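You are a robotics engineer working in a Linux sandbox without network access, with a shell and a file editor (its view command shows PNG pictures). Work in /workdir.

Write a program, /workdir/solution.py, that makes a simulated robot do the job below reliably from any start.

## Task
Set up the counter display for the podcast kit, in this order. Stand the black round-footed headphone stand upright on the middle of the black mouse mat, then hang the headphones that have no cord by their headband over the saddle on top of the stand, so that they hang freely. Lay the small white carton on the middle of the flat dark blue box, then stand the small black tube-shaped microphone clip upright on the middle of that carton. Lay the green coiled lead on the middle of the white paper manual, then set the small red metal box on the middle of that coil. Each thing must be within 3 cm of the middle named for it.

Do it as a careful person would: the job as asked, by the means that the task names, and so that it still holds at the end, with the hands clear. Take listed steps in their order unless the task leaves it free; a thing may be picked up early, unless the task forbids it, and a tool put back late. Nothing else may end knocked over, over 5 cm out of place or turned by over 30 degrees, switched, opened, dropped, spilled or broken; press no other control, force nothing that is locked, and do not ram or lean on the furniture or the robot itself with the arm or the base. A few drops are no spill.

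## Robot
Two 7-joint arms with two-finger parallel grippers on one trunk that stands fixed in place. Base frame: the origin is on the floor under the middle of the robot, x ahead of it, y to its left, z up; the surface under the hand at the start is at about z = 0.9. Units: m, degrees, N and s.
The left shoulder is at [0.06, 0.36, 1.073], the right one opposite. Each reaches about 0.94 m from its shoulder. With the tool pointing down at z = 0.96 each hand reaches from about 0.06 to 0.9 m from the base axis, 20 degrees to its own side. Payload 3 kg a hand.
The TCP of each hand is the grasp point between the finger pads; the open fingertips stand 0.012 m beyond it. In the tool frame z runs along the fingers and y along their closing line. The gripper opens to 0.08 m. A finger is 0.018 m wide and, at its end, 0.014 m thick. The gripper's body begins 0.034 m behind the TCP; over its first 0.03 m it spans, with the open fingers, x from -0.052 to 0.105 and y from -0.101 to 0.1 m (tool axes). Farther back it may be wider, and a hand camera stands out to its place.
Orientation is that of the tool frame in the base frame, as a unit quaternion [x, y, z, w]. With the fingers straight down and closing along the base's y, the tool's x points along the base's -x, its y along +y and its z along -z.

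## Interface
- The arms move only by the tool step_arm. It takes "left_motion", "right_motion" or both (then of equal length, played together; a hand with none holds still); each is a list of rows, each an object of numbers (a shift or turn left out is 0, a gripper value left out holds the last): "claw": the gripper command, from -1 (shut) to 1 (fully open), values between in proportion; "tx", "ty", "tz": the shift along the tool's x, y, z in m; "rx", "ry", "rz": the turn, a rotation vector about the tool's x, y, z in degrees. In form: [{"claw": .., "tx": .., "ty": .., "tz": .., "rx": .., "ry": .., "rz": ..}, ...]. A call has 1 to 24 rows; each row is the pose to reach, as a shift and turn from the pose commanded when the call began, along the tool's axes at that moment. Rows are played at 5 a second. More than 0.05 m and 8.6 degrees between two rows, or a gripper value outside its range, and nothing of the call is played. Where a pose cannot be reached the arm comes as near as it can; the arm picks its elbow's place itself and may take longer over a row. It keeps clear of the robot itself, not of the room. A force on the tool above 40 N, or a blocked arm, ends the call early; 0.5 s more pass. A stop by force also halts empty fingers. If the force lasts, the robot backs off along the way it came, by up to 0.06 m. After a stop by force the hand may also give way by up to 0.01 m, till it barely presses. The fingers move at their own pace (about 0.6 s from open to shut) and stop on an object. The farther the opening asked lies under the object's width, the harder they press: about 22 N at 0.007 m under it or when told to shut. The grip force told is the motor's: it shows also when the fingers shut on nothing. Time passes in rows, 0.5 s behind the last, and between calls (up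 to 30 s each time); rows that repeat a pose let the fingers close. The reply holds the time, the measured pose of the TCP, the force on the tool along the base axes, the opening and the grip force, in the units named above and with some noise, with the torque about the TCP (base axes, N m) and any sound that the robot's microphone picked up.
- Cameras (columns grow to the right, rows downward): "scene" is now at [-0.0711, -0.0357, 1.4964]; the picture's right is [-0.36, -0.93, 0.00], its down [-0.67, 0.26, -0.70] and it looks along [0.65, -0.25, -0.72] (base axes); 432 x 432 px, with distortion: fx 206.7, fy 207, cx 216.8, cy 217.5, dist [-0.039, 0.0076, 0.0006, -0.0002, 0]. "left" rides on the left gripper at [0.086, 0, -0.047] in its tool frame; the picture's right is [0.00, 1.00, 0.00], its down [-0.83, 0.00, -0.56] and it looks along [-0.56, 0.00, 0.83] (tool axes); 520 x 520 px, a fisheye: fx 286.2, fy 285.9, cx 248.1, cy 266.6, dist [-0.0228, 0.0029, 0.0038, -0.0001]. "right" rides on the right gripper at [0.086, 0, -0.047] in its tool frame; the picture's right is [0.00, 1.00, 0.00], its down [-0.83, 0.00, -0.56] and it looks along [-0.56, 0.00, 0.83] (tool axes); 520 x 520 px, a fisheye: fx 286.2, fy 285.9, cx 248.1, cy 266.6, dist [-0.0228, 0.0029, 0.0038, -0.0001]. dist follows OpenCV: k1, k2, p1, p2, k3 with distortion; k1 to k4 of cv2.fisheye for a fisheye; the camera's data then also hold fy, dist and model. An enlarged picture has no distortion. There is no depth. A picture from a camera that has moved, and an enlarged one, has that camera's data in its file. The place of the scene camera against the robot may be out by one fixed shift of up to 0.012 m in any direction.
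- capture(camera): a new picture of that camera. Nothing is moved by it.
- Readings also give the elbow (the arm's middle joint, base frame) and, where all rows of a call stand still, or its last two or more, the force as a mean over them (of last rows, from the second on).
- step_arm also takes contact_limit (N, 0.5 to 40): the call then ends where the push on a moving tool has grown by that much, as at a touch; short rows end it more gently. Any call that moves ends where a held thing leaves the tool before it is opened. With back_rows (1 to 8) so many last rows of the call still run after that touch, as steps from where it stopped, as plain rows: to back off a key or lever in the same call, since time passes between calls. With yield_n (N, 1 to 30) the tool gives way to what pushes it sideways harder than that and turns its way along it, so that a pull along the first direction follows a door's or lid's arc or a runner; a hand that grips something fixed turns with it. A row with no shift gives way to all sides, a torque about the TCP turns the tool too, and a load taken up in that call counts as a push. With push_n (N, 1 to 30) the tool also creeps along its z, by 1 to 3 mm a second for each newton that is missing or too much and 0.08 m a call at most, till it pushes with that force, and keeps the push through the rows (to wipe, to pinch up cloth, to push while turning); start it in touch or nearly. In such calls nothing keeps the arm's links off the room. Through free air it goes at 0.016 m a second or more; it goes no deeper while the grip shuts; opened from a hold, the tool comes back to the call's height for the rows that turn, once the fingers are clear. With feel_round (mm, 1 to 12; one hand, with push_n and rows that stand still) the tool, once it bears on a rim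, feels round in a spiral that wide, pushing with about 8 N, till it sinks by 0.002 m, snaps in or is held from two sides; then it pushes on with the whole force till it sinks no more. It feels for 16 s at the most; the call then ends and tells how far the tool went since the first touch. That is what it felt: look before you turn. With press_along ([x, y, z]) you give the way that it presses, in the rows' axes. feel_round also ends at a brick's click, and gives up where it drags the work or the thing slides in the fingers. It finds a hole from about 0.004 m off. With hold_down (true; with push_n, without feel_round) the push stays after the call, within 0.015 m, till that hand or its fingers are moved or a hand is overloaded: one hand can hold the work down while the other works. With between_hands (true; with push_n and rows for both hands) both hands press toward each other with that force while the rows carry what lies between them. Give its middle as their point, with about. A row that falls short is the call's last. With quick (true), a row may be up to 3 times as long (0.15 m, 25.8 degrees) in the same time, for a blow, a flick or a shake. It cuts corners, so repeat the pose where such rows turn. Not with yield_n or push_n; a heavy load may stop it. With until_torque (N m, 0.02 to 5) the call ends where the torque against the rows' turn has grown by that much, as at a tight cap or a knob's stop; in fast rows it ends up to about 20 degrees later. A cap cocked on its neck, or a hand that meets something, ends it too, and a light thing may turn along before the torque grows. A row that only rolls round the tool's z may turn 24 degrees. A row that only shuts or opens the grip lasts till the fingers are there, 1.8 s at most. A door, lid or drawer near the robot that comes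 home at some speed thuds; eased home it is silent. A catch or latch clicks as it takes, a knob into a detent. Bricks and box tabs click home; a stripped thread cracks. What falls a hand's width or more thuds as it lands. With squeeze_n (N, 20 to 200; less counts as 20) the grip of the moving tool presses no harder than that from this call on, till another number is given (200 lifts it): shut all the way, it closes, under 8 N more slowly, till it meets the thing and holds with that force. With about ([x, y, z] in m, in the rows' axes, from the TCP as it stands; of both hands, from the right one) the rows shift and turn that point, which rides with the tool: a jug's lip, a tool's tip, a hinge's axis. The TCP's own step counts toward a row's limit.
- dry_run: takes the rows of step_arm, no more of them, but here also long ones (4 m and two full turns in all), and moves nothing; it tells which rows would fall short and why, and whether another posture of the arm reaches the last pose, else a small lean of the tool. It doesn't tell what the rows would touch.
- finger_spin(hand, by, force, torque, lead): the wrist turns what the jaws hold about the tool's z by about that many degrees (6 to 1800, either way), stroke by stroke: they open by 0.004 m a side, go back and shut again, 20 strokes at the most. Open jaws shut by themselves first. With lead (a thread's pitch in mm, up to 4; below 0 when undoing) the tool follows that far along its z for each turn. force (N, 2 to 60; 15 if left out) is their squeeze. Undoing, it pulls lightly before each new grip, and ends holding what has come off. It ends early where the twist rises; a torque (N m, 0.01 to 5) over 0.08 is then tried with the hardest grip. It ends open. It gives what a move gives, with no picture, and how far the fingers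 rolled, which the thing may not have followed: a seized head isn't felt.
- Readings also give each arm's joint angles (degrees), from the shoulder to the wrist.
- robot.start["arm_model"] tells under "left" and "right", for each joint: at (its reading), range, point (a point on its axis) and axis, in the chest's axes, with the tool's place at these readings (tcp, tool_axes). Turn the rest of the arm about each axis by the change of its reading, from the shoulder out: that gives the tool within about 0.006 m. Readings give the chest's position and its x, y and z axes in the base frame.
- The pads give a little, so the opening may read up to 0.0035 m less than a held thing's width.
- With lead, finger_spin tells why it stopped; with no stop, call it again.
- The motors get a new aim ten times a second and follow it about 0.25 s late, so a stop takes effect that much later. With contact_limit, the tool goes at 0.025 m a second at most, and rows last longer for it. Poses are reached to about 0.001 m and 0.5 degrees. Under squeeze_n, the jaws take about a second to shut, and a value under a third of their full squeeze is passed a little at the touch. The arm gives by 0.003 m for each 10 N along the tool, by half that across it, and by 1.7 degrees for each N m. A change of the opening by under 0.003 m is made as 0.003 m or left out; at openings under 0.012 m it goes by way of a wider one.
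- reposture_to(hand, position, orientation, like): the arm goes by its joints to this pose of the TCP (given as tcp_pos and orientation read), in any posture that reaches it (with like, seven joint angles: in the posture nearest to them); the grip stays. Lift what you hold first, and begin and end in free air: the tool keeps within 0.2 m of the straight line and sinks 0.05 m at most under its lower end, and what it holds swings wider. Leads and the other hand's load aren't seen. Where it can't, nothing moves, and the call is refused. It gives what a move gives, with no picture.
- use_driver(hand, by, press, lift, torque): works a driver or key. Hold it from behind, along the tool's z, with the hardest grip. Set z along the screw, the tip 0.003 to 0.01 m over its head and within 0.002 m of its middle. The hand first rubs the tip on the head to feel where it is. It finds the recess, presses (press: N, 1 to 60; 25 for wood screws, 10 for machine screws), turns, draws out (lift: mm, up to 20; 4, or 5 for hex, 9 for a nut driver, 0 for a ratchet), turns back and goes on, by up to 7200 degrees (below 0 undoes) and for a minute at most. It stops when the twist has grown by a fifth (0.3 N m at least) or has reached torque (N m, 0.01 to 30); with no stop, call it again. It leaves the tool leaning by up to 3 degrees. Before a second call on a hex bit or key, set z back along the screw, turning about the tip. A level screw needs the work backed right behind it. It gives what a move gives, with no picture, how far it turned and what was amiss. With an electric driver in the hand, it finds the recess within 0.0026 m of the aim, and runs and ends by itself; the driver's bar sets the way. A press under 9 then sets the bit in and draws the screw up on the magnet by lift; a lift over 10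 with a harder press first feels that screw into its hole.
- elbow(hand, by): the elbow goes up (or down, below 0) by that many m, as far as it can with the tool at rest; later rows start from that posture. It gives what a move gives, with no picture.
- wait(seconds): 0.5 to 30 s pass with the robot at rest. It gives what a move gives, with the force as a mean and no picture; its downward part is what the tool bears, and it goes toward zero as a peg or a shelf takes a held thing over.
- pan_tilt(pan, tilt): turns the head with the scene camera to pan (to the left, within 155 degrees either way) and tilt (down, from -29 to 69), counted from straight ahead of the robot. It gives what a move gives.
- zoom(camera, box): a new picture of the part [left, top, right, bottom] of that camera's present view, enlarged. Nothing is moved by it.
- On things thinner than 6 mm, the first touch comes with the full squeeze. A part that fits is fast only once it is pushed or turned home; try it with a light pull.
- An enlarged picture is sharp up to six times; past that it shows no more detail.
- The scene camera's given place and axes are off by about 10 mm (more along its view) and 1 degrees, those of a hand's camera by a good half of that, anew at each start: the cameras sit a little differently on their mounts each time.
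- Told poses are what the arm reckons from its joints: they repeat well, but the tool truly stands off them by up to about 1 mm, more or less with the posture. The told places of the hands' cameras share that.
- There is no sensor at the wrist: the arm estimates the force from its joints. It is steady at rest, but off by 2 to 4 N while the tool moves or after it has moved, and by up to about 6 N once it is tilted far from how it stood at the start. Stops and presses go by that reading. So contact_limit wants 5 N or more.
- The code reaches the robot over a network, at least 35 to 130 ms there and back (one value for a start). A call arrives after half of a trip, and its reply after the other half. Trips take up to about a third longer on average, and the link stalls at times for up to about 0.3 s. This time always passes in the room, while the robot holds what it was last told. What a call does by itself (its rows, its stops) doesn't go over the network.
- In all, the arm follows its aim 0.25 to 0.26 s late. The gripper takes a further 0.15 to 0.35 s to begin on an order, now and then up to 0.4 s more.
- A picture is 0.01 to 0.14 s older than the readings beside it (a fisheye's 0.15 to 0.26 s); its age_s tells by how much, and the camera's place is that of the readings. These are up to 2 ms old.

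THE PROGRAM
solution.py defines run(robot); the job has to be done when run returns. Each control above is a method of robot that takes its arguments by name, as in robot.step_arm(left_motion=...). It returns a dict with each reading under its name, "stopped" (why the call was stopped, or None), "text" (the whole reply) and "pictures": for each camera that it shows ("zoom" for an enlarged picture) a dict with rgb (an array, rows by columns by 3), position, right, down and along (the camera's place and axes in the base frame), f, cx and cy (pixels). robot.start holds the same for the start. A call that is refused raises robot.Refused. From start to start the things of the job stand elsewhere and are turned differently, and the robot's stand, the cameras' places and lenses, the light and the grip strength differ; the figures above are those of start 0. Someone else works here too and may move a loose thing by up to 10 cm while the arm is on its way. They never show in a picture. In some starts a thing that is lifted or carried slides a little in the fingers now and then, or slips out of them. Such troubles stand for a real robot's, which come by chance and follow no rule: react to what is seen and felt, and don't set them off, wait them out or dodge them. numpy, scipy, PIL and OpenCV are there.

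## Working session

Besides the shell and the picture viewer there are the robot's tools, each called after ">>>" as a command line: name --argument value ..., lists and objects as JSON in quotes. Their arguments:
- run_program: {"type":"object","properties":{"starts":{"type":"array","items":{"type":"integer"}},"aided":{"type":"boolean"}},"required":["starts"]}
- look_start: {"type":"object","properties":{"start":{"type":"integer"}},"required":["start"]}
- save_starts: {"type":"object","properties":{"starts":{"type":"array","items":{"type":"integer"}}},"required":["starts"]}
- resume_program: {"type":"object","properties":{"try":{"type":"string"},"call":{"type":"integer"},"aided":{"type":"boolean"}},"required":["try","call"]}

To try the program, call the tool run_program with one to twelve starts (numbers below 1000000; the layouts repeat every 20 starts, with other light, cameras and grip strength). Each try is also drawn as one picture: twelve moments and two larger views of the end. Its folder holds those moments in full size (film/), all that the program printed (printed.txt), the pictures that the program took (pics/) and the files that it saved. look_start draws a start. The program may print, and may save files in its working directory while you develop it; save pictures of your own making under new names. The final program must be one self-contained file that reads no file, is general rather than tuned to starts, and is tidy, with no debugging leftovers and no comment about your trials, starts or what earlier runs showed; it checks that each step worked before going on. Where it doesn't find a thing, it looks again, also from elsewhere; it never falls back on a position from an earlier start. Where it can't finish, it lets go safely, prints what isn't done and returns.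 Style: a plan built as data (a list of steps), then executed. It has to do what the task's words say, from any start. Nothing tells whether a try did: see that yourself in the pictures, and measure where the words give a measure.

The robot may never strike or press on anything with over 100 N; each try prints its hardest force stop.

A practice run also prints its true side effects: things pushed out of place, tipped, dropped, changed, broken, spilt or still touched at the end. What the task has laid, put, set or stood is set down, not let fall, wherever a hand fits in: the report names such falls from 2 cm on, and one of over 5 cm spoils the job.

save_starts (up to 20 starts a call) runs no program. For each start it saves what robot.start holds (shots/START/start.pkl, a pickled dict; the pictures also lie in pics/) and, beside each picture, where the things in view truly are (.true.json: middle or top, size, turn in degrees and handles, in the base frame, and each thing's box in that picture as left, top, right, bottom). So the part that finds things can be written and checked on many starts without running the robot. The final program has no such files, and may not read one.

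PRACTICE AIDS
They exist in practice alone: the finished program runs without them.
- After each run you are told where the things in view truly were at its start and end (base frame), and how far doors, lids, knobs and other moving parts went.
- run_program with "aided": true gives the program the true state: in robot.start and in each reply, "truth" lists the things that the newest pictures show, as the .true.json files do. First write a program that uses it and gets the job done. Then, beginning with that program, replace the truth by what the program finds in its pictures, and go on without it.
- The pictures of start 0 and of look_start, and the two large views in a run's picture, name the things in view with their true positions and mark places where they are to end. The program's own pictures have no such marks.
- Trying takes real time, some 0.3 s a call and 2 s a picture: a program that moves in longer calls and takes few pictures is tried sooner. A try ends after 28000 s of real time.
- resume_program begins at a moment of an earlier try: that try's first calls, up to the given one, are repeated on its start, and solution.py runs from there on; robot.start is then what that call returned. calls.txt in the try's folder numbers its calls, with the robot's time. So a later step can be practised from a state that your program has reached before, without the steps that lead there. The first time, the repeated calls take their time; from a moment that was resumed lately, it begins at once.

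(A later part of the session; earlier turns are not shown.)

```bash
cd /workdir/dev; cat parts/p5_planner.py
```

```text
# ------------------------------------------------------------------------------------------------
# Planning
# ------------------------------------------------------------------------------------------------

HOVER = 0.055  # from the grip back to where the hand takes its close look
ABOVE = 0.07  # from there up to where the arm arrives and leaves
CLEAR = 0.022  # the height from which a thing is lowered onto its place
FAR = 0.05  # gaps wider than this are all alike
RECLINE = 18  # degrees by which a thing that rolls over is carried leaning toward the wall
EASY = 3.0  # a transfer that costs more is weighed against one in two stages
PARKS = {
    "left": [shift(0.38, y, 1.42) @ turn("z", -40) @ POINTING_DOWN for y in (0.32, 0.25, 0.18)],
    "right": [shift(0.38, -0.5, 1.42) @ turn("z", 40) @ POINTING_DOWN],
}


@dataclass(frozen=True)
class Step:
    """One thing onto the middle of another.

    height: of the thing's underside over its base's; turns: the turns against the base in which
    it may rest; entry: the level offset, in the base's axes, from which it has to come in;
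    crosswise: the cost of resting across the base.
    """
    words: str
    thing: str
    base: str
    height: float
    turns: tuple = tuple(range(0, 360, 30))
    entry: tuple = (0, 0, 0)
    crosswise: float = 0.0


@dataclass
class Goal:
    """Where a thing is to rest, and the level offset from which it has to come in."""
    pose: np.ndarray
    entry: np.ndarray = field(default_factory=lambda: np.zeros(3))
    cost: float = 0.0


@dataclass
class Hold:
    """A hand on a thing: the grip, the tool's pose and the arm's posture."""
    hand: str
    grip: Grip
    tool: np.ndarray
    posture: np.ndarray
    cost: float = 0.0


@dataclass
class Transfer:
    hold: Hold
    goal: Goal
    route: list
    cost: float


def crowding(gaps, comfortable=0.04):
    """A cost for narrow gaps; infinite for a touch."""
    return np.where(gaps < 0.003, np.inf, 4 * ramp(gaps, comfortable, 0) ** 2 + 2 * ramp(gaps, 0.009, 0.003))


def way_to(tools):
    """For tool poses at a grip: that pose, the one of the close look, and the one above it."""
    hovering = backed(tools, HOVER)
    return np.stack([tools, hovering, raised(hovering, ABOVE)], -3)


def sampled(route, step=0.03, turn_step=15):
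    """Poses along a route at short intervals, without its first one."""
    poses = []
    for start, end in zip(route, route[1:]):
        distance, angle = gap(start, end)
        count = int(np.ceil(max(distance / step, angle / turn_step, 1e-6)))
        poses += [between(start, end, (i + 1) / count) for i in range(count)]
    return np.array(poses)


def reclined(kind, poses, degrees):
    """Upright poses of a thing, leant about its axle to the side that is away from the counter's edge."""
    axle = shift(0, 0, kind.axle)
    return np.array([pose @ axle @ turn("x", -degrees * np.clip(4 * pose[0, 1], -1, 1)) @ inverse(axle)
                     for pose in poses])


class Surroundings:
    """All that one arm has to keep clear of."""

    def __init__(self, world, other_arm, ignored=()):
        self.other_arm = other_arm
        self.obstacles = [(solid, world.corner, trust) for solid, trust in ROOM] + [(TRUNK, np.eye(4), 1)]
        self.obstacles += [(thing.kind.solid, thing.pose, 1 if thing.kind.height > FLAT else 3)
                           for thing in world.others(None) if thing not in ignored]

    def ball_gaps(self, centres):
        """The gap from each ball of an arm to the nearest obstacle."""
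        radii = np.broadcast_to(ALL_RADII[:centres.shape[-2]], centres.shape[:-1]).ravel()
        points, gaps = centres.reshape(-1, 3), np.full(radii.shape, FAR)
        for solid, pose, trust in self.obstacles:
            distances = solid.distance(carry(inverse(pose), points), 0.06 + FAR)
            gaps = np.minimum(gaps, (distances - radii) * trust)
        near = length(points - self.other_arm.mean(0)) < 0.55
        between_arms = cdist(points[near], self.other_arm) - ALL_RADII
        gaps[near] = np.minimum(gaps[near], 0.6 * (between_arms.min(1) - radii[near]))
        return gaps.reshape(centres.shape[:-1])

    def arm_cost(self, arm, postures):
        """The crowding of an arm, without its hand, along sequences of postures."""
        gaps = self.ball_gaps(arm.balls(postures)[..., :len(ARM_RADII), :]).min(-2)
        costs = crowding(gaps, FAR)
        return 0.7 * costs.max(-1) + 0.15 * costs.sum(-1)

    def gaps(self, solid, poses):
        """The gap from a solid at each of these poses to the nearest obstacle."""
        flat = poses.reshape(-1, 4, 4)
        result, centres = np.full(len(flat), FAR), carry(flat, solid.centre[None])[:, 0]
        for obstacle, pose, trust in self.obstacles:
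            back = inverse(pose)
            near = obstacle.distance(carry(back, centres), 0) < solid.radius + FAR / trust
            if near.any():
                gaps = solid.gaps_to(obstacle, back @ flat[near], FAR / trust)
                result[near] = np.minimum(result[near], gaps * trust)
        return result.reshape(poses.shape[:-2])


class Planner:
    """Chooses hands, grips, postures and routes, by the world as it is known."""

    def __init__(self, world, figure):
        self.world, self.figure = world, figure
        self.random = np.random.default_rng(0)
        self.parks = dict(figure.postures)
        for hand in HANDS:
            self.parks[hand] = self.posture_at(hand, PARKS[hand])

    def surroundings(self, hand, *ignored):
        other = OTHER[hand]
        return Surroundings(self.world, self.figure.arms[other].balls(self.parks[other]), ignored)

    def posture_at(self, hand, targets):
        """The best posture at one of the targets, the earlier ones preferred; None if there is none."""
        arm, targets = self.figure.arms[hand], np.array(targets)
        postures = arm.postures_for(targets)
        gaps = self.surroundings(hand).ball_gaps(arm.balls(postures))
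        costs = (arm.strain(postures, targets[:, None]) + crowding(gaps, FAR).sum(-1) * 0.4
                 + 0.2 * np.arange(len(targets))[:, None])
        return postures.reshape(-1, 7)[costs.argmin()] if np.isfinite(costs.min()) else None

    def transit(self, hand, end):
        """Postures by which the empty arm goes to the posture `end`; None if there is no way."""
        arm, start = self.figure.arms[hand], self.figure.postures[hand]
        other = OTHER[hand]
        around = Surroundings(self.world, self.figure.arms[other].balls(self.figure.postures[other]))
        allowed = np.minimum(around.ball_gaps(arm.balls(np.array([start, end]))).min(0) - 0.004, 0.012)
        best, best_cost = None, np.inf
        for shares, count in (((), 1), ((0.5,), 40), ((0.1, 0.9), 60), ((0.25, 0.75), 150)):
            if best_cost < 1.5 + 0.5 * len(shares):
                break
            stops = [np.tile(start, (count, 1))]
            stops += [self.detours(arm, start + (end - start) * share, count) for share in shares]
            stops = np.stack(stops + [np.tile(end, (count, 1))], 1)
            legs = np.diff(stops, axis=1)
            along = np.linspace(0, 1, 24 // legs.shape[1] + 2)[:, None]
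            postures = (stops[:, :-1, None] + legs[:, :, None] * along).reshape(count, -1, 7)
            gaps = around.ball_gaps(arm.balls(postures))
            ends = np.minimum(gaps[:, 0], gaps[:, -1])
            squeeze = ramp(gaps.min(1), FAR, 0) ** 2 - ramp(ends, FAR, 0) ** 2
            costs = (6 * squeeze.max(-1) + 0.5 * len(shares)
                     + 0.5 * (length(legs[..., :6]).sum(-1) - length((end - start)[:6])))
            costs[(gaps < allowed).any((1, 2))] = np.inf
            if costs.min() < best_cost:
                best, best_cost = list(stops[costs.argmin(), 1:]), costs.min()
        return best

    def detours(self, arm, posture, count):
        """Postures near this one, with the hand higher, drawn in and the elbow swung at random."""
        tool = arm.pose(posture)
        inward = unit((arm.points[0] - tool[:3, 3]) * [1, 1, 0])
        offsets = (self.random.uniform(-0.03, 0.18, (count, 1)) * inward
                   + self.random.normal(0, 0.03, (count, 3)))
        offsets[:, 2] = self.random.uniform(0, max(1.42 - tool[2, 3], 0.1), count)
        seeds = posture + self.random.normal(0, 0.35, (count, 1)) * [1, 0, -1, 0, 0, 0, 0]
        postures = arm.toward(seeds, moved(np.tile(tool, (count, 1, 1)), offsets), 4, 0.01)
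        return np.clip(postures, *(arm.limits + [0.1, -0.1]).T)

    @contextlib.contextmanager
    def imagining(self, poses):
        """Has things stand at these poses for the time being."""
        real = {thing: thing.pose for thing in poses}
        try:
            for thing, pose in poses.items():
                thing.pose = pose
            yield
        finally:
            for thing, pose in real.items():
                thing.pose = pose

    def goals(self, step, later=()):
        """The poses in which the step may end, the best first, with an eye to the later steps."""
        thing, base = self.world.things[step.thing], self.world.things[step.base]
        around, entry = self.surroundings("left", thing, base), base.pose[:3, :3] @ step.entry
        goals = []
        for yaw in step.turns:
            pose = base.pose @ shift(0, 0, step.height) @ turn("z", yaw)
            poses = np.array([raised(pose, 0.006), moved(raised(pose, CLEAR), entry)])
            cost = (min(crowding(around.gaps(thing.kind.solid, poses).min(), 0.025), 20)
                    + step.crosswise * np.sin(np.radians(yaw)) ** 2
                    + 12 * (length(entry) - unit(thing.pose[:3, 3] - pose[:3, 3]) @ entry)
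                    + 20 * max(-entry[0], 0))
            with self.imagining({thing: pose}):
                goals.append(Goal(pose, entry, cost + self.hindrance(thing, later)))
        return sorted(goals, key=lambda goal: goal.cost)

    def hindrance(self, thing, later):
        """How much the thing, where it stands, is in the way of the later steps."""
        cost, stacked = 0.0, {}
        if later and later[0].base == thing.name:
            goal = self.goals(later[0])[0]
            cost, stacked, later = goal.cost, {self.world.things[later[0].thing]: goal.pose}, later[1:]
        with self.imagining(stacked):
            for other in (self.world.things[step.thing] for step in later):
                if length((other.pose - thing.pose)[:2, 3]) < 0.28:
                    cost += self.grips(other, enough=1)[2].min(initial=6)
        return cost

    def grips(self, thing, enough=40):
        """Grips on the thing where it lies, the tool's ways to them, and their costs."""
        options = []
        for grip in thing.kind.grips:
            lean = 180 - tilt(thing.pose @ grip.tool)
            if lean < 53:
                options.append((grip.cost + (lean / 40) ** 2, grip))
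        around, grips, ways, costs = self.surroundings("left", thing), [], [], []
        for cost, grip in sorted(options, key=lambda option: option[0]):
            if len(costs) >= enough and cost > sorted(costs)[enough - 1] + (enough > 1):
                break
            if fits(grip, thing.kind):
                way = way_to(thing.pose @ grip.tool)
                cost += crowding(around.gaps(hand_solid(grip.opening), way).min(), 0.03)
                if np.isfinite(cost):
                    grips.append(grip), ways.append(way), costs.append(cost)
        return grips, np.array(ways), np.array(costs)

    def holds(self, thing, hands=HANDS):
        """The ways to take the thing where it lies, the best first."""
        grips, ways, costs = self.grips(thing)
        result = []
        for hand in hands if grips else ():
            arm = self.figure.arms[hand]
            postures = [arm.postures_for(ways[:, 0])]
            for i in (1, 2):
                postures.append(arm.toward(postures[-1], ways[:, i, None], 4))
            postures = np.stack(postures, 2)
            totals = costs[:, None] + arm.strain(postures, ways[:, None]).max(-1)
            reached = np.isfinite(totals)
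            totals[reached] += self.surroundings(hand, thing).arm_cost(arm, postures[reached])
            result += [Hold(hand, grips[i], ways[i, 0], postures[i, j, 0], totals[i, j])
                       for i, j in np.argwhere(np.isfinite(totals))
                       if totals[i, j] < totals[i].min() + 1.5]
        return sorted(result, key=lambda hold: hold.cost)

    def transfer(self, thing, base, goals, holds=None):
        """The best way to bring the thing to one of the goals on its base; None if there is none."""
        holds = self.holds(thing) if holds is None else holds
        options = []
        for hand in HANDS:
            options += self.pairings(thing, base, [hold for hold in holds if hold.hand == hand], goals)
        best = None
        for cost, hold, goal in sorted(options, key=lambda option: option[0])[:10]:
            route, extra = self.route(thing, hold, goal, best.cost - cost - 0.3 if best else 12)
            if route:
                best = Transfer(hold, goal, route, cost + extra)
        return best

    def staging(self, step, then=None):
        """The best transfer to a free spot from which the step can be done, now or with things
        standing as they will `then`. Its cost is that of both stages."""
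        thing, base = self.world.things[step.thing], self.world.things[step.base]
        kind, holds, goals = thing.kind, self.holds(thing), []
        present = min(kind.rests, key=lambda rest: length(rest[2, :3] - thing.pose[2, :3]))
        seats = [turn("z", heading(thing.pose) + yaw) @ rest for rest in kind.rests
                 for yaw in kind.yaws(rest, 90)[:2 if rest is UPRIGHT else 4]
                 if rest is kind.steady or rest is present is not UPRIGHT]
        for spot in self.spots(thing, base, holds, then or {}) if holds else ():
            for pose in shift(*spot) @ seats:
                with self.imagining({**(then or {}), thing: pose}):
                    second = self.transfer(thing, base, self.goals(step))
                if second:
                    spins = range(0, 360, max(kind.symmetry, 30)) if tilt(pose) < 45 else [0]
                    goals += [Goal(pose @ turn("z", spin), cost=second.cost) for spin in spins]
            if len({goal.cost for goal in goals if goal.cost < 1.5}) >= 2:
                break
        return self.transfer(thing, None, goals, holds) if goals else None

    def spots(self, thing, base, holds, then, count=5):
        """Free spots on the counter that lie well between the thing and its base."""
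        xs, ys = (np.arange(low, high, 0.025) for low, high in self.world.bounds(0.11))
        spots = np.stack(np.meshgrid(xs, ys, [COUNTER_TOP]), -1).reshape(-1, 3)
        costs = length(spots - thing.pose[:3, 3]) + length(spots - base.pose[:3, 3]) / 2
        needed = length(carry(thing.kind.steady, thing.kind.solid.corners)[:, :2]).max()
        for other in self.world.others(thing):
            for pose in (other.pose, then.get(other, other.pose)):
                room = cdist(spots[:, :2], carry(pose, other.kind.solid.skin)[:, :2]).min(1)
                room[other.kind.solid.distance(carry(inverse(pose), spots)) < 0.02] = 0
                costs += np.where(room < needed + 0.015, np.inf,
                                  ramp(room, needed + 0.04 + 0.8 * other.kind.height, needed))
        shoulders = {hand: arm.points[0, :2] for hand, arm in self.figure.arms.items()}
        stretch = {hand: 3 * ramp(length(spots[:, :2] - shoulder), 0.68, 0.85)
                   + ramp(length(spots[:, :2] - shoulder), 0.4, 0.25) for hand, shoulder in shoulders.items()}
        nearer = min(HANDS, key=lambda hand: length(base.pose[:2, 3] - shoulders[hand]))
        costs += stretch[holds[0].hand] + stretch[nearer]
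        for _ in range(count):
            if np.isfinite(costs.min()):
                spot = spots[costs.argmin()]
                costs[length(spots - spot) < 0.08] = np.inf
                yield spot

    def early_move(self, steps):
        """A later step's thing that the steps before it would hem in, and a transfer that frees it."""
        then = {}
        for i, step in enumerate(steps):
            thing = self.world.things[step.thing]
            with self.imagining(then):
                holds = self.holds(thing) if i else []
                goal = self.goals(step, steps[i + 1:])[0]
            cost_then = holds[0].cost if holds else np.inf
            if i and cost_then > EASY:
                holds = self.holds(thing)
                transfer = self.staging(step, then) if holds and holds[0].cost < cost_then - 2 else None
                if transfer:
                    return thing, transfer
            then[thing] = goal.pose
        return None

    def pairings(self, thing, base, holds, goals):
        """Costs of those pairs of one hand's holds and goals that the arm can join."""
        if not holds:
            return []
        hand = holds[0].hand
        arm, around = self.figure.arms[hand], self.surroundings(hand, thing, base)
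        starts = np.array([hold.tool for hold in holds])[:, None]
        places = np.array([goal.pose for goal in goals]) @ (inverse(thing.pose) @ starts)
        wrists = places[..., :3, 3] - 0.207 * places[..., :3, 2]
        stretch = length(wrists - arm.points[0])
        costs = (np.array([hold.cost for hold in holds])[:, None] + [goal.cost for goal in goals]
                 + 0.8 * gap(starts, places)[1] / 180)
        guesses = np.where((stretch < 0.81) & (places[..., 2, 2] < 0.1),
                           costs + 1.5 * ramp(stretch, 0.74, 0.81), np.inf)
        order = np.argsort(guesses, axis=None)[:min(np.isfinite(guesses).sum(), 500)]
        which, where = np.unravel_index(order, costs.shape)
        if not len(order):
            return []
        starts, places, costs = starts[which, 0], places[which, where], costs[which, where]
        postures = np.array([holds[i].posture for i in which])
        for share in np.linspace(0, 1, 9)[1:]:
            postures = arm.toward(postures, between(starts, places, share), 1 if share < 1 else 3, 1e-3)
        ways = way_to(places)
        postures = arm.toward(np.repeat(postures[:, None], 3, 1), ways, 3)
        costs = costs + arm.strain(postures, ways).max(-1)
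        reached = np.flatnonzero(np.isfinite(costs))
        costs[reached] += around.arm_cost(arm, postures[reached])
        result = []
        for k in np.argsort(costs)[:min(np.isfinite(costs).sum(), 120)]:
            if len(result) >= 10 and costs[k] > sorted(option[0] for option in result)[9]:
                break
            hold = holds[which[k]]
            solid = hand_solid(hold.grip.opening)
            cost = costs[k] + crowding(around.gaps(solid, ways[k]).min(), 0.03)
            if base and solid.gaps_to(base.kind.solid, inverse(base.pose) @ raised(ways[k], 0.008), 0.01).min() < 0:
                continue
            if np.isfinite(cost):
                result.append((cost, hold, goals[where[k]]))
        return result

    def hazard(self, thing, path):
        """A cost for carrying a thing needlessly near the counter's edge or over other things."""
        cost = 20 * max(min(self.world.front + 0.15, path[0, 0], path[-1, 0]) - path[:, 0].min(), 0)
        for other in self.world.others(thing):
            below = carry(inverse(other.pose), path) * [1, 1, 0]
            over = other.kind.solid.distance(below, 0) < 0.025
            if not over[-1]:
                cost += 4 * length(np.diff(path[:, :2], axis=0)) @ over[1:]
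        return cost

    def route(self, thing, hold, goal, bound):
        """The lowest clear route of the tool from the hold to the goal's entry, and its cost,
        if there is one that costs less than the bound."""
        arm, around = self.figure.arms[hold.hand], self.surroundings(hold.hand, thing)
        in_hand = inverse(hold.tool) @ thing.pose
        over = raised(goal.pose, CLEAR) @ inverse(in_hand)
        entry = moved(over, goal.entry)
        way = (entry - hold.tool)[:3, 3] * [1, 1, 0]
        sideways = unit(np.cross(way, [0, 0, 1]))
        rolls = thing.kind.axle and max(tilt(thing.pose), tilt(goal.pose)) < 10
        options = sorted((7 * height + 4 * abs(side) + extra, height, side, share, recline)
                         for height in (0.03, 0.05, 0.075, 0.1, 0.13, 0.17, 0.21, 0.27)
                         for side in (0, -0.07, 0.07, -0.14, 0.14, -0.21, 0.21)
                         for share in ((0.5, 0.25) if side == 0 else (0.5,))
                         for recline, extra in (((RECLINE, 0), (0, 1.5)) if rolls else ((0, 0),)))

        def narrowness(tools):
            cost = crowding(around.gaps(thing.kind.solid, tools @ in_hand).min(), 0.03)
            if np.isfinite(cost):
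                cost += 0.5 * crowding(around.gaps(hand_solid(hold.grip.width), tools).min())
            return cost

        best, least = None, narrowness(entry[None])
        for cost, height, side, share, recline in options:
            if cost + least > bound - (0.2 if best else 0):
                break
            lifted = raised(hold.tool, height)
            end = raised(entry, max(lifted[2, 3] - entry[2, 3], 0))
            middle = moved(between(lifted, end, share), side * sideways)
            middle[2, 3] = lifted[2, 3] if share == 0.5 else end[2, 3]
            start, stops = [], [lifted, middle, end, entry]
            if recline:
                upright = np.array([raised(hold.tool, 0.005), lifted, middle]) @ in_hand
                *start, stops[0], stops[1] = reclined(thing.kind, upright, recline) @ inverse(in_hand)
            tools = sampled(stops[:1] + stops)
            cost += self.hazard(thing, thing.kind.middle(tools @ in_hand))
            if cost + narrowness(tools[2::4]) > bound:
                continue
            cost += narrowness(tools)
            if cost < bound:
                postures = [hold.posture]
                for tool in tools:
                    postures.append(arm.toward(postures[-1], tool, 2))
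                postures = np.array(postures[1:])
                cost += 0.5 * (arm.strain(postures, tools).max() + around.arm_cost(arm, postures))
            if cost < bound:
                best, bound = start + stops, cost
        return best, bound


def fits(grip, kind):
    """Whether the open hand comes down to this grip without touching the thing."""
    if grip.fits is None:
        tools = np.array([backed(grip.tool, distance) for distance in (0, 0.012, 0.025)])
        grip.fits = hand_solid(grip.opening).gaps_to(kind.solid, tools, 0.01).min() > 0.0025
    return grip.fits


def shun(grip, kind):
    """Makes a grip that has failed, and those much like it, dearer."""
    for other in kind.grips:
        distance, angle = gap(other.tool, grip.tool)
        if distance < 0.003 and angle < 20:
            other.cost += 0.7
```

```bash
cd /workdir/dev; cat lg; cat sm; ./lg 021_start27 55 85 | cut -c1-170
```

```text
#!/bin/bash
# lg RUN from to : compact log between call numbers
awk -v a=$2 -v b=$3 '{match($0,/#[0-9]+/); n=substr($0,RSTART+1,RLENGTH-1)+0; if(n>=a && n<=b) print}' /workdir/runs/$1/log.txt | sed -E 's/^\[ *[0-9.]+ (#[0-9]+)\]/\1/; s/ +/ /g; s/; the command.*//; s/ [0-9.]+s$//; s/stopped in row ([0-9]+) \((left|right) hand\): /STOP\1 /; s/the force on the tool changed.*/touch/; s/step_arm/step/; s/reposture_to/repo/' | awk '/capture/{printf "{%s %s} ",$3,$5; next} {print}' | cut -c1-200
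#!/bin/bash
# sm RUN... : key lines
for r in "$@"; do echo "== $r"; /workdir/dev/lg $r 0 9999 | sed -E 's/\{[a-z]+ [0-9]+\} //g' | grep -E 'CHOOSE|LOST|LOCATE|PRINT [^d]|DROP|left the tool|passed its|lowered False|held .* moved [1-9]|q 0\.[0-7]' | grep -v 'seek' | cut -c1-150; /workdir/dev/lg $r 0 9999 | grep REVIEWED | tail -1; done
{right 21} #55 held headphones q 0.51 n 32 moved 0 mm 0 at [ 0.382 -0.234 1.051] y-150 t0 ERR -5 7 3 a-3 (tilt 8)
#55 follow stand q 0.78 n 35 moved 3 mm 0 at [ 0.342 -0.167 1.014] y29 t0 ERR -3 4 0 a1 (tilt 0)
#56 step r rows 10 [ 0.405 -0.156 1.002] w 0.0499 g 36.9 F [-0.3, -1.6, -1.5] 
{right 22} #57 held headphones q 0.48 n 35 moved 0 mm 0 at [ 0.342 -0.168 1.053] y-150 t0 ERR -6 7 3 a-3 (tilt 8)
#57 follow stand q 0.66 n 17 moved 0 mm 0 at [ 0.342 -0.167 1.014] y29 t0 ERR -3 4 0 a1 (tilt 0)
#58 step r rows 2 [ 0.404 -0.156 0.996] w 0.0499 g 36.5 F [-0.3, -3.4, -1.7] 
#59 step r rows 14 guard [ 0.405 -0.156 0.986] w 0.0499 g 36.9 F [-0.1, -4.7, 1.5] STOP8 touch
#59 lowered True dz 6.0
#60 step r rows 2 [ 0.405 -0.155 0.986] w 0.07 g 0.1 F [0.7, -2.5, 1.8] 
#61 step r rows 8 [ 0.431 -0.202 1.07 ] w 0.07 g 0.0 F [0.4, -2.7, 0.7] 
#62 repo r dq 2 [ 0.38 -0.5 1.421] w 0.07 g 0.0 F [0.4, 0.7, 1.6] 
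{left 23} {right 24} {scene 25} #65 follow headphones q 0.94 n 558 moved 18 mm 2 at [ 0.353 -0.183 1.031] y-148 t0 ERR -1 4 -1 a-2 (tilt 0)
#65 REVIEWED 1 15 inf inf 215 inf
#65 CHOOSE carton -> blue box right cost 0.1/2.3 lean 14 h 3
#66 repo r dq 1 [ 0.678 -0.036 1.07 ] w 0.07 g 0.0 F [-0.1, 1.1, 1.2] 
{right 26} #67 follow carton q 0.95 n 92 moved 2 mm 0 at [ 0.677 -0.051 0.932] y0 t0 ERR -1 1 2 a0 (tilt 0)
#68 step r rows 4 [ 0.676 -0.037 1.003] w 0.0799 g 0.0 F [0.7, -0.8, 2.6] 
{right 27} #69 follow carton q 0.95 n 92 moved 1 mm 0 at [ 0.677 -0.051 0.931] y0 t0 ERR -1 1 1 a0 (tilt 0)
#70 step r rows 2 [ 0.677 -0.039 0.989] w 0.0799 g 0.0 F [1.0, -0.4, 1.6] 
#71 step r rows 9 guard [ 0.677 -0.051 0.947] w 0.0799 g 0.0 F [0.3, 0.8, 0.1] 
{right 28} #72 follow carton q 0.86 n 32 moved 0 mm 0 at [ 0.677 -0.051 0.931] y0 t0 ERR -1 1 1 a0 (tilt 0)
#73 step r rows 2 [ 0.677 -0.051 0.948] w 0.0686 g 41.8 F [-0.3, -1.2, -0.7] 
#74 step r rows 17 [ 0.722 -0.225 1.018] w 0.0686 g 41.9 F [2.0, -1.0, -2.8] 
#74 PRACTICE DROP carton
#75 step r rows 2 [ 0.721 -0.225 1.018] w 0.0796 g 0.1 F [0.8, -1.9, 1.9] 
#76 step r rows 2 [ 0.721 -0.225 1.038] w 0.0796 g 0.0 F [-0.4, -1.3, 1.6] 
#77 step r rows 2 [ 0.721 -0.225 1.038] w 0.0 g 32.4 F [-0.4, -1.4, 1.6] 
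#78 step r rows 8 [ 0.713 -0.214 1.161] w 0.0 g 32.8 F [0.8, -0.6, 2.2] 
#78 PRINT lay the carton on the blue box: carton slipped in the fingers
#79 repo r dq 1 [ 0.379 -0.5 1.42 ] w 0.0 g 32.5 F [-0.6, -1.9, 2.3] 
{left 29} {right 30} {scene 31} #82 seek carton 0.25 q 0.99 n 342 at [ 0.705 -0.198 0.966] y22 t26 ERR 0 1 2 a-1 (tilt 27)
#82 LOCATE carton q 0.99 v 3 at [ 0.705 -0.198 0.966] y22 t26 ERR 0 1 2 a-1 (tilt 27)
#82 REVIEWED 1 17 inf inf 215 inf
#82 PRINT hang the headphones over the stand's saddle: no way to move the headphones
{left 32} {right 33} {scene 34} #85 REVIEWED 1 17 inf inf 216 inf
#85 PRINT hang the headphones over the stand's saddle: no way to move the headphones
```

```bash
cd /workdir/dev; cat parts/p6_body.py
```

```text
# ------------------------------------------------------------------------------------------------
# Moving and looking
# ------------------------------------------------------------------------------------------------

CAMERAS = (*HANDS, "scene")
MOST_ROWS = 24
TOUCH = 6  # N
PLAIN, SURE, LIKELY, GONE = 0.9, 0.8, 0.65, 0.45  # shares of an outline that pictures bear out
ENOUGH = 25  # points of an outline that tell whether the thing is there
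STRAY = (0.25, 2.0)  # how far from its last place a thing is looked for, first and then
LOOKOUTS = {
    "left": [shift(0.38, y, 1.42) @ turn("z", 35) @ POINTING_DOWN for y in (0.15, 0.08, 0.0)],
    "right": [shift(0.36, -0.58, 1.4) @ turn("z", -35) @ POINTING_DOWN],
}


class Trouble(Exception):
    """Something has not gone as planned."""


class Body:
    """The robot's controls, in terms of poses."""

    def __init__(self, robot):
        self.robot, self.figure = robot, Figure(robot.start)

    def call(self, control, **arguments):
        try:
            reply = getattr(self.robot, control)(**arguments)
        except self.robot.Refused as refusal:
            raise Trouble(f"{control} was refused: {refusal}") from refusal
        self.figure.read(reply)
        return reply

    def play(self, hand, poses, opening=None, **options):
        """Plays the poses as rows; tells why they were stopped, if they were."""
        claw = {} if opening is None else {"claw": 2 * opening / FULL_OPENING - 1}
        for first in range(0, len(poses), MOST_ROWS):
            local = inverse(self.figure.tools[hand]) @ np.array(poses[first:first + MOST_ROWS])
            numbers = np.c_[local[:, :3, 3], np.degrees(rotation_vector(local[:, :3, :3]))].tolist()
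            rows = [dict(zip(("tx", "ty", "tz", "rx", "ry", "rz"), row), **claw) for row in numbers]
            stopped = self.call("step_arm", **{hand + "_motion": rows}, **options)["stopped"]
            if stopped:
                return stopped
        return None

    def follow(self, hand, route, opening=None, step=0.045):
        """Moves the tool along a route, easing into and out of each of its legs."""
        poses = []
        for start, end in zip([self.figure.tools[hand]] + list(route), route):
            distance, angle = gap(start, end)
            count = int(np.ceil(1.5 * max(distance / step, angle / 8) - 0.02))
            poses += [between(start, end, 3 * share ** 2 - 2 * share ** 3)
                      for share in np.linspace(0, 1, count + 1)[1:]]
        stopped = self.play(hand, poses + [route[-1]], opening)
        distance, angle = gap(self.figure.tools[hand], route[-1])
        if stopped or distance > 0.008 or angle > 4:
            raise Trouble(stopped or "the arm fell short of its aim")

    def feel(self, hand, end, step):
        """Moves the tool straight to a pose until it touches something; tells whether it did."""
        stopped = self.play(hand, sampled([self.figure.tools[hand], end], step, 2), contact_limit=TOUCH)
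        return bool(stopped)

    def set_jaws(self, hand, opening):
        claw = 2 * opening / FULL_OPENING - 1
        self.call("step_arm", **{hand + "_motion": [{"claw": claw}] * 2})

    def reposture(self, hand, posture):
        tool = self.figure.arms[hand].pose(posture)
        reply = self.call("reposture_to", hand=hand, position=tool[:3, 3].tolist(),
                          orientation=Rotation.from_matrix(tool[:3, :3]).as_quat().tolist(),
                          like=np.degrees(posture).tolist())
        if reply["stopped"]:
            raise Trouble(reply["stopped"])


class Eyes:
    """Takes pictures, and keeps what is known of the things in step with them."""

    def __init__(self, body):
        self.body, self.figure = body, body.figure
        self.mounts = {camera: np.zeros(6) for camera in CAMERAS}
        self.world = self.vision = None

    def view_of(self, picture, camera):
        view = View(picture, camera, self.mounts[camera])
        view.hide(self.figure.covers(view))
        return view

    def look(self, *cameras):
        return [self.view_of(self.body.call("capture", camera=camera)["pictures"][camera], camera)
                for camera in cameras]

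    def jaws_in(self, views):
        """The open pads of the hands whose views these are, each with a view that shows them."""
        return [(Thing("pads", OPEN_PADS, self.figure.tools[view.camera]),
                 View(view.picture, view.camera, view.mount)) for view in views if view.camera in HANDS]

    def find_counter(self, views, jaws):
        """Places the room by the counter's front edge and its right end."""
        Vision(World(0, 0)).calibrate(views, jaws)
        hands = [view for view in views if view.camera in HANDS]
        front, _ = strongest_step(hands, 0, np.arange(0.05, 0.45, 0.002), np.arange(-0.8, 0.6, 0.01))
        right, _ = strongest_step([view for view in views if view.camera == "right"], 1,
                                  np.arange(-1.45, -0.7, 0.003), front + np.arange(0.03, 0.35, 0.005))
        self.world = World(front, right)
        self.vision = Vision(self.world)

    @staticmethod
    def accept(thing, sighting):
        thing.pose, thing.seat, thing.lost = sighting.pose, sighting.seat, False

    def find_all(self, views, jaws):
        """Finds the things that stand on the counter, the plainest first, and the cameras' offsets."""
        counter = [(COUNTER_TOP, self.world.bounds(0.02))]
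        for demanded in (SURE, LIKELY):
            for thing in self.world.things.values():
                if thing.lost:
                    sighting = self.vision.search(thing, views, counter, slack=0.004)
                    if sighting.quality > demanded:
                        self.accept(thing, sighting)
            self.vision.calibrate(views, jaws)
        for thing in self.world.others(None):
            sighting = self.vision.sighting(thing, thing.seated(), views, 0.002)
            self.accept(thing, self.vision.best_twin(thing, sighting, views, 0.002))
        self.vision.calibrate(views, jaws)
        for thing in self.world.others(None):
            if tilt(thing.pose) > 1:
                thing.seat = thing.pose

    def refit(self, thing, views):
        """The best fit of a resting thing at its known place, or a clearly better one beside it."""
        seat, best, bar = thing.seated(), UNSEEN, -1
        for reaches, handicap in ((REACHES[3:], 0), ((), 0.03), (REACHES, 0.02)):
            sighting = self.vision.sighting(thing, seat, views, 0.003, leeway(0.3), reaches)
            leap = ramp(gap(sighting.pose, seat)[0], 0.004, 0.01) if len(views) == 1 else 0
            score = sighting.quality - handicap - 0.1 * leap
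            if score > bar:
                best, bar = sighting, score
            if bar > PLAIN:
                break
        return best

    def seek(self, thing, views, reach):
        """The best sighting of the thing within reach of its last place, resting in any way."""
        bounds = self.world.bounds()
        if thing.pose is not None:
            around = thing.middle()[:2, None] + [-reach, reach]
            bounds = np.clip(around, bounds[:, :1], bounds[:, 1:])
        sighting = self.vision.search(thing, views, self.world.floors(thing, bounds), thing.kind.rests)
        if sighting.quality > GONE:
            sighting = self.vision.best_twin(thing, sighting, views, 0.003)
        if 0.3 < sighting.quality < 0.95:
            sighting = self.vision.askew(thing, sighting, views)
        return sighting

    def locate(self, thing, views):
        """Puts a lost thing where the views show it best; tells how well they do."""
        best = UNSEEN
        if thing.pose is not None and not thing.fell and self.vision.credible(thing, thing.pose, views):
            best = self.refit(thing, views)
        bar = max(best.quality + 0.04, LIKELY)
        for reach in STRAY:
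            elsewhere = self.seek(thing, views, reach)
            if elsewhere.quality > max(bar, best.quality):
                best = elsewhere
            if best.quality > SURE:
                break
        if best.quality > LIKELY:
            if thing.pose is not None and gap(best.pose, thing.pose)[0] > 0.01:
                thing.alarms = 0
            self.accept(thing, best)
        return best.quality

    @staticmethod
    def judge(thing, quality, demanded):
        """Marks a thing as lost if it shows too poorly; each false alarm makes that less strict."""
        if quality < demanded - 0.12 * thing.alarms:
            thing.lost, thing.alarms = True, thing.alarms + 1

    def follow(self, thing, views, demanded):
        """Brings a resting thing's pose up to date, or marks it as lost."""
        sighting = self.refit(thing, views)
        if sighting.tested > ENOUGH:
            if sighting.quality > LIKELY:
                self.accept(thing, sighting)
            self.judge(thing, sighting.quality, demanded)

    def check_others(self, thing, views):
        """Raises Trouble if one of the other things, being well in view, has left its place."""
        for other in self.world.others(thing):
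            quality, tested = self.vision.quality(other, other.pose, views, 0.006)
            if tested > max(ENOUGH, other.kind.solid.radius / 0.0015):
                self.judge(other, quality, GONE)
                if other.lost:
                    raise Trouble(f"{other.name} not where it was")

    def follow_held(self, thing, views):
        """Brings the pose of a thing in the hand up to date, where it has slid in the fingers."""
        axes = self.figure.tools[thing.held_by][:3, :3]
        pose = self.vision.refine(thing, thing.pose, views, np.array([0.005, 0.001, 0.005, 2, 8, 2]), axes)
        before, after = (self.vision.quality(thing, place, views)[0] for place in (thing.pose, pose))
        if after > max(before + 0.2, LIKELY):
            thing.pose = pose
```

```bash
cd /workdir/dev; cat parts/p3_vision.py
```

```text
# ------------------------------------------------------------------------------------------------
# Vision
# ------------------------------------------------------------------------------------------------

COARSE = 4  # pixels per cell of the masks of a picture
LENS_HALF_ANGLE = 57
MISTAKEN_FOR = {"dark": ("slate",), "blue": ("slate", "dark"), "slate": ("dark", "blue", "green")}
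REACHES = (0.016, 0.012, 0.008, 0.005, 0.003, 0.002)  # how far edges are sought, round by round
HAND_MOUNT_SPREAD = np.r_[0.004, 0.004, 0.007, np.radians([0.45] * 3)]
MOUNT_SPREAD = {"left": HAND_MOUNT_SPREAD, "right": HAND_MOUNT_SPREAD,
                "scene": np.r_[0.008, 0.008, 0.014, np.radians([0.8] * 3)]}


def colour_maps(image):
    """For each colour, how well each pixel fits it (0 to 1), judged against the counter's wood."""
    sample = image[::3, ::3].reshape(-1, 3)
    red, green, blue = sample.T
    wooden = (red > 1.12 * blue) & (green > 50) & (green > 0.75 * red) & (green < 1.08 * red)
    wood = np.float32([145, 130, 105])
    if wooden.sum() > 200:
        paleness = blue[wooden] / red[wooden]
        wood = np.median(sample[wooden][paleness < np.quantile(paleness, 0.3) + 0.06], 0)
    relative = image / wood
    red, green, blue = np.moveaxis(np.log(relative + 0.04), 2, 0)
    maps = {
        "blue": ramp(1.5 * blue - 0.5 * red - green, 0.75, 1.05) * ramp(relative[..., 2], 0.3, 0.45),
        "green": ramp(green - (red + blue) / 2, 0.06, 0.3),
        "red": ramp(red - green, 0.2, 0.5),
        "white": np.interp(blue - red, [0.03, 0.25, 0.5], [0, 0.5, 1]) * ramp(relative[..., 0], 0.35, 0.6),
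    }
    maps["slate"] = ramp(relative[..., 0], 0.65, 0.3)
    maps["dark"] = maps["slate"] * (1 - maps["blue"]) * (1 - maps["green"]) * (1 - maps["red"])
    maps["blue"] += 0.55 * maps["dark"]  # glossy sides show hardly any colour
    return {name: values.astype(np.float32) for name, values in maps.items()}


def sample_at(image, pixels):
    """Interpolated values of an image at pixels (rows, columns, 2); zero outside it."""
    return cv2.remap(image, pixels.astype(np.float32), None, cv2.INTER_LINEAR)


class View:
    """A picture with its camera. `mount` is the camera's learnt offset, shared by its pictures."""

    def __init__(self, picture, camera, mount):
        self.picture, self.camera, self.mount = picture, camera, mount
        self.image = cv2.GaussianBlur(picture["rgb"].astype(np.float32), (0, 0), 0.7)
        self.maps = colour_maps(self.image)
        self.size = np.array(picture["rgb"].shape[1::-1])
        self.focal = np.array([picture["f"], picture.get("fy", picture["f"])])
        self.middle = np.array([picture["cx"], picture["cy"]])
        self.update()
        columns, rows = (np.arange(COARSE / 2 - 0.5, n, COARSE) for n in self.size)
        self.cells = np.stack(np.meshgrid(columns, rows), -1)
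        self.local_rays = self.unproject(self.cells.reshape(-1, 2))
        self.clear = np.ones(self.cells.shape[:2], np.float32)
        self.hide(self.local_rays[:, 2] < np.cos(np.radians(LENS_HALF_ANGLE)))

    def update(self):
        told = np.array([self.picture[key] for key in ("right", "down", "along")], float)
        self.position = self.picture["position"] + self.mount[:3] @ told
        self.axes = rotation_matrix(self.mount[3:]).T @ told

    def distort(self, local):
        model, k = self.picture.get("model"), self.picture.get("dist")
        if model == "fisheye":
            radius = np.maximum(length(local[..., :2]), 1e-9)
            angle = np.arctan2(radius, local[..., 2])
            scale = angle * np.polyval([k[3], k[2], k[1], k[0], 1], angle ** 2) / radius
            return local[..., :2] * scale[..., None]
        flat = np.clip(local[..., :2] / np.maximum(local[..., 2:], 1e-6), -3, 3)
        if model == "radial":
            return flat * np.polyval([k[4], k[1], k[0], 1], length(flat) ** 2)[..., None]
        return flat

    def project(self, points):
        return self.middle + self.focal * self.distort((points - self.position) @ self.axes.T)

    def unproject(self, pixels):
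        """Unit rays in the camera's axes through these pixels."""
        flat = (pixels - self.middle) / self.focal
        angles = np.linspace(0, 1.5 if self.picture.get("model") == "fisheye" else 1.2, 300)
        radii = self.distort(np.c_[np.sin(angles), 0 * angles, np.cos(angles)])[:, 0]
        angle = np.interp(length(flat), np.maximum.accumulate(radii), angles)
        return np.c_[unit(flat) * np.sin(angle)[:, None], np.cos(angle)]

    @property
    def rays(self):
        return self.local_rays @ self.axes

    def hide(self, cells):
        """Marks cells, and those next to them, as telling nothing about the counter."""
        covered = cells.reshape(self.clear.shape).astype(np.uint8)
        self.clear[cv2.dilate(covered, np.ones((3, 3))) > 0] = 0

    def cell_values(self, cells, pixels):
        return sample_at(cells, (pixels + 0.5) / COARSE - 0.5)

    def shows(self, points):
        return self.cell_values(self.clear, self.project(points)[None])[0] > 0.5


@dataclass
class Outline:
    """Points on the outline of a thing's parts of one colour, with the way out of it in a view."""
    view: View
    colour: str
    points: np.ndarray
    outward: np.ndarray
    contrasted: np.ndarray


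@dataclass
class Sighting:
    """A pose fitted from a seat; the share of its outline that is borne out, and of how many points."""
    pose: np.ndarray
    seat: np.ndarray
    quality: float
    tested: float


UNSEEN = Sighting(None, None, 0, 0)


def strongest_step(views, axis, places, across):
    """Among places along a base axis, the one at which the counter begins over the dark floor."""
    grid = np.stack(np.meshgrid(places, across, [COUNTER_TOP], indexing="ij"), -1)[:, :, 0]
    grid = grid[..., [axis, 1 - axis, 2]]
    rise = np.zeros(len(places) - 6)
    for view in views:
        pixels = view.project(grid)
        dark, clear = sample_at(view.maps["slate"], pixels), view.cell_values(view.clear, pixels)
        rise += ((dark[:-6] - dark[6:]) * clear[6:] * clear[:-6]).sum(1)
    rise = np.convolve(rise, [1, 2, 3, 2, 1], "same") / 9
    return places[3 + rise.argmax()], rise.max() / len(across)


class Vision:
    """Finds things in views, given what is known of the other things and of the counter."""

    def __init__(self, world):
        self.world = world

    def confusing(self, thing, colour, view, rays):
        """Which rays end on something else that has this colour."""
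        result = np.zeros(len(rays), bool)
        for other in self.world.others(thing):
            if other.kind.colour in (colour, *MISTAKEN_FOR.get(colour, ())):
                result |= np.isfinite(other.kind.solid.depth(other.pose, view.position, rays))
        if colour in ("dark", "slate", "white", "blue"):
            result |= ~self.world.ends_on_counter(view.position, rays)
        return result

    def outlines(self, thing, pose, views):
        """The parts of the thing's outline that the views should show."""
        for view, (colour, look) in itertools.product(views, thing.kind.looks.items()):
            sight = look.points - (view.position - pose[:3, 3]) @ pose[:3, :3]
            rim = np.flatnonzero((sight * look.first).sum(1) * (sight * look.second).sum(1) < 0)
            if len(rim):
                rim = rim[view.shows(carry(pose, look.points[rim]))]
            if len(rim) < 3:
                continue
            points = carry(pose, look.points[rim])
            normal = unit(np.cross(sight[rim], look.tangents[rim]))
            normal *= np.sign((normal * (look.first + look.second)[rim]).sum(1))[:, None]
            normal = normal @ pose[:3, :3].T
            distance = length(points - view.position)
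            margin = 0.0015 + 2 * distance / view.focal[0]
            rays = unit(points + normal * margin[:, None] - view.position)
            keep = np.isinf(look.depth(pose, view.position, rays))
            covers = [(other.kind.solid, other.pose) for other in self.world.others(thing)]
            if len(look.parts) < len(thing.kind.solid.parts):
                covers.append((thing.kind.solid, pose))
            for solid, place in covers:
                keep &= solid.depth(place, view.position, rays) > distance - 0.004
            if keep.sum() < 3:
                continue
            points, normal, rays = (points - normal * thing.kind.bevel)[keep], normal[keep], rays[keep]
            pixels = view.project(points)
            along = unit(view.project(points + 1e-4 * np.cross(normal, rays)) - pixels)
            outward = along[:, ::-1] * [1, -1]
            outward *= np.sign((outward * (view.project(points + 1e-4 * normal) - pixels)).sum(1))[:, None]
            yield Outline(view, colour, points, outward, ~self.confusing(thing, colour, view, rays))

    @staticmethod
    def match(outline, reach):
        """For each point: pixels to the best edge within reach, its strength, pixels a metre."""
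        view = outline.view
        scale = view.focal[0] / length(outline.points - view.position)
        limit = np.minimum(reach * scale + 2, 45)[:, None]
        shares = np.linspace(-1, 1, 31)
        steps, wing = limit * shares, np.maximum(limit / 12, 1.5 + 0.0005 * scale[:, None])
        pixels = view.project(outline.points)[:, None]

        def change(image):
            inner, outer = (sample_at(image, pixels + offsets[..., None] * outline.outward[:, None])
                            for offsets in (steps - wing, steps + wing))
            return inner - outer

        drop = change(view.maps[outline.colour])
        best = np.argmax(drop * (1 - 0.45 * np.abs(shares)), 1)[:, None]
        around = np.abs(steps - np.take_along_axis(steps, best, 1)) < 2 * wing
        contrast = length(change(view.image)) * around
        weights = np.maximum(contrast - 0.6 * contrast.max(1, keepdims=True), 0) + 1e-9
        return (steps * weights).sum(1) / weights.sum(1), np.take_along_axis(drop, best, 1)[:, 0], scale

    def equations(self, thing, pose, outline, reach):
        """Weighted linear equations for the step of the thing's pose and of the camera's mount."""
        view = outline.view
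        offset, strength, scale = self.match(outline, reach)
        points, pixels = outline.points, view.project(outline.points)
        slope = np.stack([((view.project(points + 1e-5 * axis) - pixels) * outline.outward).sum(1)
                          for axis in np.eye(3)], 1) / 1e-5
        noise = 1 + 0.001 * scale
        robust = 1 + (offset / (0.7 + 0.35 * reach * scale)) ** 2
        weight = (ramp(strength, 0.15, 0.7) * np.where(outline.contrasted, 1, 0.3)
                  / noise / np.sqrt(robust) / thing.kind.roughness)[:, None]
        of_thing = np.c_[slope, np.cross(points - thing.kind.middle(pose), slope)]
        of_camera = -np.c_[slope @ view.axes.T, np.cross(points - view.position, slope) @ view.axes.T]
        return of_thing * weight, of_camera * weight, offset * weight[:, 0]

    @staticmethod
    def prior(thing, pose, start, spread, axes):
        """Equations that hold a pose near its start, by the spread along and about these axes."""
        drift = np.r_[thing.kind.middle(pose) - thing.kind.middle(start),
                      rotation_vector(pose[:3, :3] @ start[:3, :3].T)]
        rows = np.kron(np.eye(2), axes.T) / np.r_[spread[:3], np.radians(spread[3:])][:, None]
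        return rows, -rows @ drift

    @staticmethod
    def stepped(thing, pose, step):
        middle = thing.kind.middle(pose)
        swing = np.eye(4)
        swing[:3, :3] = rotation_matrix(step[3:])
        return shift(*(middle + step[:3])) @ swing @ shift(*-middle) @ pose

    def refine(self, thing, start, views, spread=None, axes=np.eye(3), reaches=REACHES):
        """The pose near start whose outline fits the views best."""
        pose, spread = start, thing.kind.spread if spread is None else spread
        for reach in reaches:
            blocks = [self.equations(thing, pose, outline, reach)[::2]
                      for outline in self.outlines(thing, pose, views)]
            blocks.append(self.prior(thing, pose, start, spread, axes))
            rows, values = np.vstack([b[0] for b in blocks]), np.hstack([b[1] for b in blocks])
            pose = self.stepped(thing, pose, np.linalg.solve(rows.T @ rows, rows.T @ values))
        return pose

    def calibrate(self, views, jaws):
        """Fits the things' poses and the cameras' offsets together, to the views of the counter
        and to the jaws, which are pairs of a hand's open pads and a view of them."""
        things = self.world.others(None)
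        starts = [thing.seated() for thing in things]
        every_view = views + [view for _, view in jaws]
        mounts = {view.camera: view.mount for view in every_view}
        slots = {key: slice(6 * i, 6 * i + 6)
                 for i, key in enumerate([thing.name for thing in things] + list(mounts))}
        for reach in (0.012, 0.01, 0.007, 0.005, 0.003, 0.003, 0.002):
            normal, right = np.zeros((6 * len(slots),) * 2), np.zeros(6 * len(slots))

            def add(values, blocks):
                for key, rows in blocks.items():
                    right[slots[key]] += rows.T @ values
                    for other, other_rows in blocks.items():
                        normal[slots[key], slots[other]] += rows.T @ other_rows

            for thing, start in zip(things, starts):
                rows, values = self.prior(thing, thing.pose, start, thing.kind.spread, np.eye(3))
                add(values, {thing.name: rows})
                for outline in self.outlines(thing, thing.pose, views):
                    of_thing, of_camera, values = self.equations(thing, thing.pose, outline, reach)
                    add(values, {thing.name: of_thing, outline.view.camera: of_camera})
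            for pads, view in jaws:
                for outline in self.outlines(pads, pads.pose, [view]):
                    _, of_camera, values = self.equations(pads, pads.pose, outline, reach * 0.6)
                    add(values, {view.camera: of_camera})
            for camera, mount in mounts.items():
                rows = np.diag(1 / MOUNT_SPREAD[camera])
                add(-rows @ mount, {camera: rows})
            step = np.linalg.solve(normal, right)
            for thing in things:
                thing.pose = self.stepped(thing, thing.pose, step[slots[thing.name]])
            for camera, mount in mounts.items():
                mount += step[slots[camera]]
            for view in every_view:
                view.update()

    def quality(self, thing, pose, views, slack=0.002):
        """The share of the outline that the views bear out, and how many points they test."""
        good = tested = 0.0
        for outline in self.outlines(thing, pose, views):
            view = outline.view
            _, strength, scale = self.match(outline, slack * thing.kind.roughness)
            inside = view.project(outline.points) - outline.outward * (1.5 + 0.002 * scale)[:, None]
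            filled = sample_at(view.maps[outline.colour], inside[None])[0] > 0.25
            edged = strength > 0.25
            good += (edged & outline.contrasted).sum() + 0.25 * (~outline.contrasted & filled).sum()
            tested += outline.contrasted.sum() + (~outline.contrasted * np.where(filled, 0.3, 1)).sum()
        return good / (tested + 5), tested

    def credible(self, thing, pose, views):
        """Whether the thing has room there, and some view would show a fair part of it in contrast."""
        colour = thing.kind.colour
        points = carry(pose, thing.kind.looks[colour].skin)
        return self.world.has_room(thing, pose) and any(
            np.mean(view.shows(points) & ~self.confusing(thing, colour, view, unit(points - view.position)))
            > 0.25 for view in views)

    def evidence(self, thing, view):
        """An image that is 1 where the thing may be, -1 where it is not, 0 where nothing is told."""
        rays = view.rays
        told = ~self.confusing(thing, thing.kind.colour, view, rays)
        for other in self.world.others(thing):
            if other.held_by:
                told &= np.isinf(other.kind.solid.depth(other.pose, view.position, rays))
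        told = cv2.erode(told.reshape(view.clear.shape).astype(np.float32), np.ones((2, 2)))
        told = cv2.resize(told * view.clear, tuple(view.size))
        return (2 * view.maps[thing.kind.colour] - 1) * told

    @staticmethod
    def candidates(kind, evidence, rest, level, bounds, count):
        """The likeliest poses of a thing that rests this way on this level, within the bounds."""
        cell, reach = kind.search_cell, kind.search_reach
        xs, ys = (np.arange(low - reach * cell, high + reach * cell, cell) for low, high in bounds)
        grid = np.stack(np.meshgrid(xs, ys, [level], indexing="ij"), -1)[:, :, 0]
        yaws = kind.yaws(rest, 12)
        scores = np.zeros((len(yaws),) + grid.shape[:2], np.float32)
        for height, template in kind.slices(rest):
            layers = [sample_at(image, view.project(grid + [0, 0, height])) for view, image in evidence]
            layer = sum(layers) / np.maximum(sum(np.abs(layer) > 0.01 for layer in layers), 1)
            for score, yaw in zip(scores, yaws):
                spin = cv2.getRotationMatrix2D((reach, reach), float(yaw), 1)
                score += cv2.filter2D(np.float32(layer), -1, cv2.warpAffine(template, spin, template.shape))
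        scores, grid = scores[:, reach:-reach, reach:-reach], grid[reach:-reach, reach:-reach]
        result, near = [], int(0.025 / cell)
        while len(result) < count and scores.size and scores.max() > 0.1:
            k, i, j = np.unravel_index(scores.argmax(), scores.shape)
            result.append((scores[k, i, j], shift(*grid[i, j]) @ turn("z", yaws[k]) @ rest))
            scores[np.arange(k - 2, k + 3) % len(yaws),
                   max(0, i - near):i + near + 1, max(0, j - near):j + near + 1] = 0
        return result

    def sighting(self, thing, seat, views, slack, spread=None, reaches=REACHES):
        """The fit that begins at this seat."""
        pose = self.refine(thing, seat, views, spread, reaches=reaches)
        return Sighting(pose, seat, *self.quality(thing, pose, views, slack))

    def askew(self, thing, sighting, views):
        """The sighting, or a clearly better one in which the thing leans on something."""
        best = self.sighting(thing, sighting.pose, views, 0.002)
        level, bar = best, best.quality + 0.04
        for lean in [np.eye(4)] + [turn(axis, degrees) for axis in "xy" for degrees in (-15, 15)]:
            middle = thing.kind.middle(sighting.pose)
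            start = shift(*middle) @ lean @ shift(*-middle) @ sighting.pose
            start = raised(start, max(COUNTER_TOP - thing.kind.bottom(start), 0))
            pose = self.refine(thing, start, views, leeway(10), reaches=REACHES[:2] + REACHES)
            quality, tested = self.quality(thing, pose, views)
            if quality > max(bar, best.quality) and self.credible(thing, pose, views):
                best = Sighting(pose, pose, quality, tested)
        return sighting if best is level else best

    def best_twin(self, thing, sighting, views, slack):
        """The best of a sighting and of those with the thing turned so that it looks much the same."""
        seat = replace(thing, pose=sighting.pose, seat=sighting.seat).seated()
        twins = [self.sighting(thing, seat @ turn("z", yaw), views, slack) for yaw in thing.kind.twins]
        return max([sighting] + twins, key=lambda twin: twin.quality)

    def search(self, thing, views, floors, rests=(UPRIGHT,), slack=0.003):
        """The sighting on one of the floors that the views bear out best."""
        evidence = [(view, self.evidence(thing, view)) for view in views]
        guesses = sorted((guess for rest in rests for level, bounds in floors for guess in
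                          self.candidates(thing.kind, evidence, rest, level, bounds, 4)),
                         key=lambda guess: -guess[0])
        sightings = [self.sighting(thing, self.world.bedded(thing, guess), views, slack)
                     for score, guess in guesses[:4 + 2 * len(rests) * len(floors)]
                     if score > 0.6 * guesses[0][0]]
        return max((sighting for sighting in sightings if self.credible(thing, sighting.pose, views)),
                   key=lambda sighting: sighting.quality, default=UNSEEN)
```

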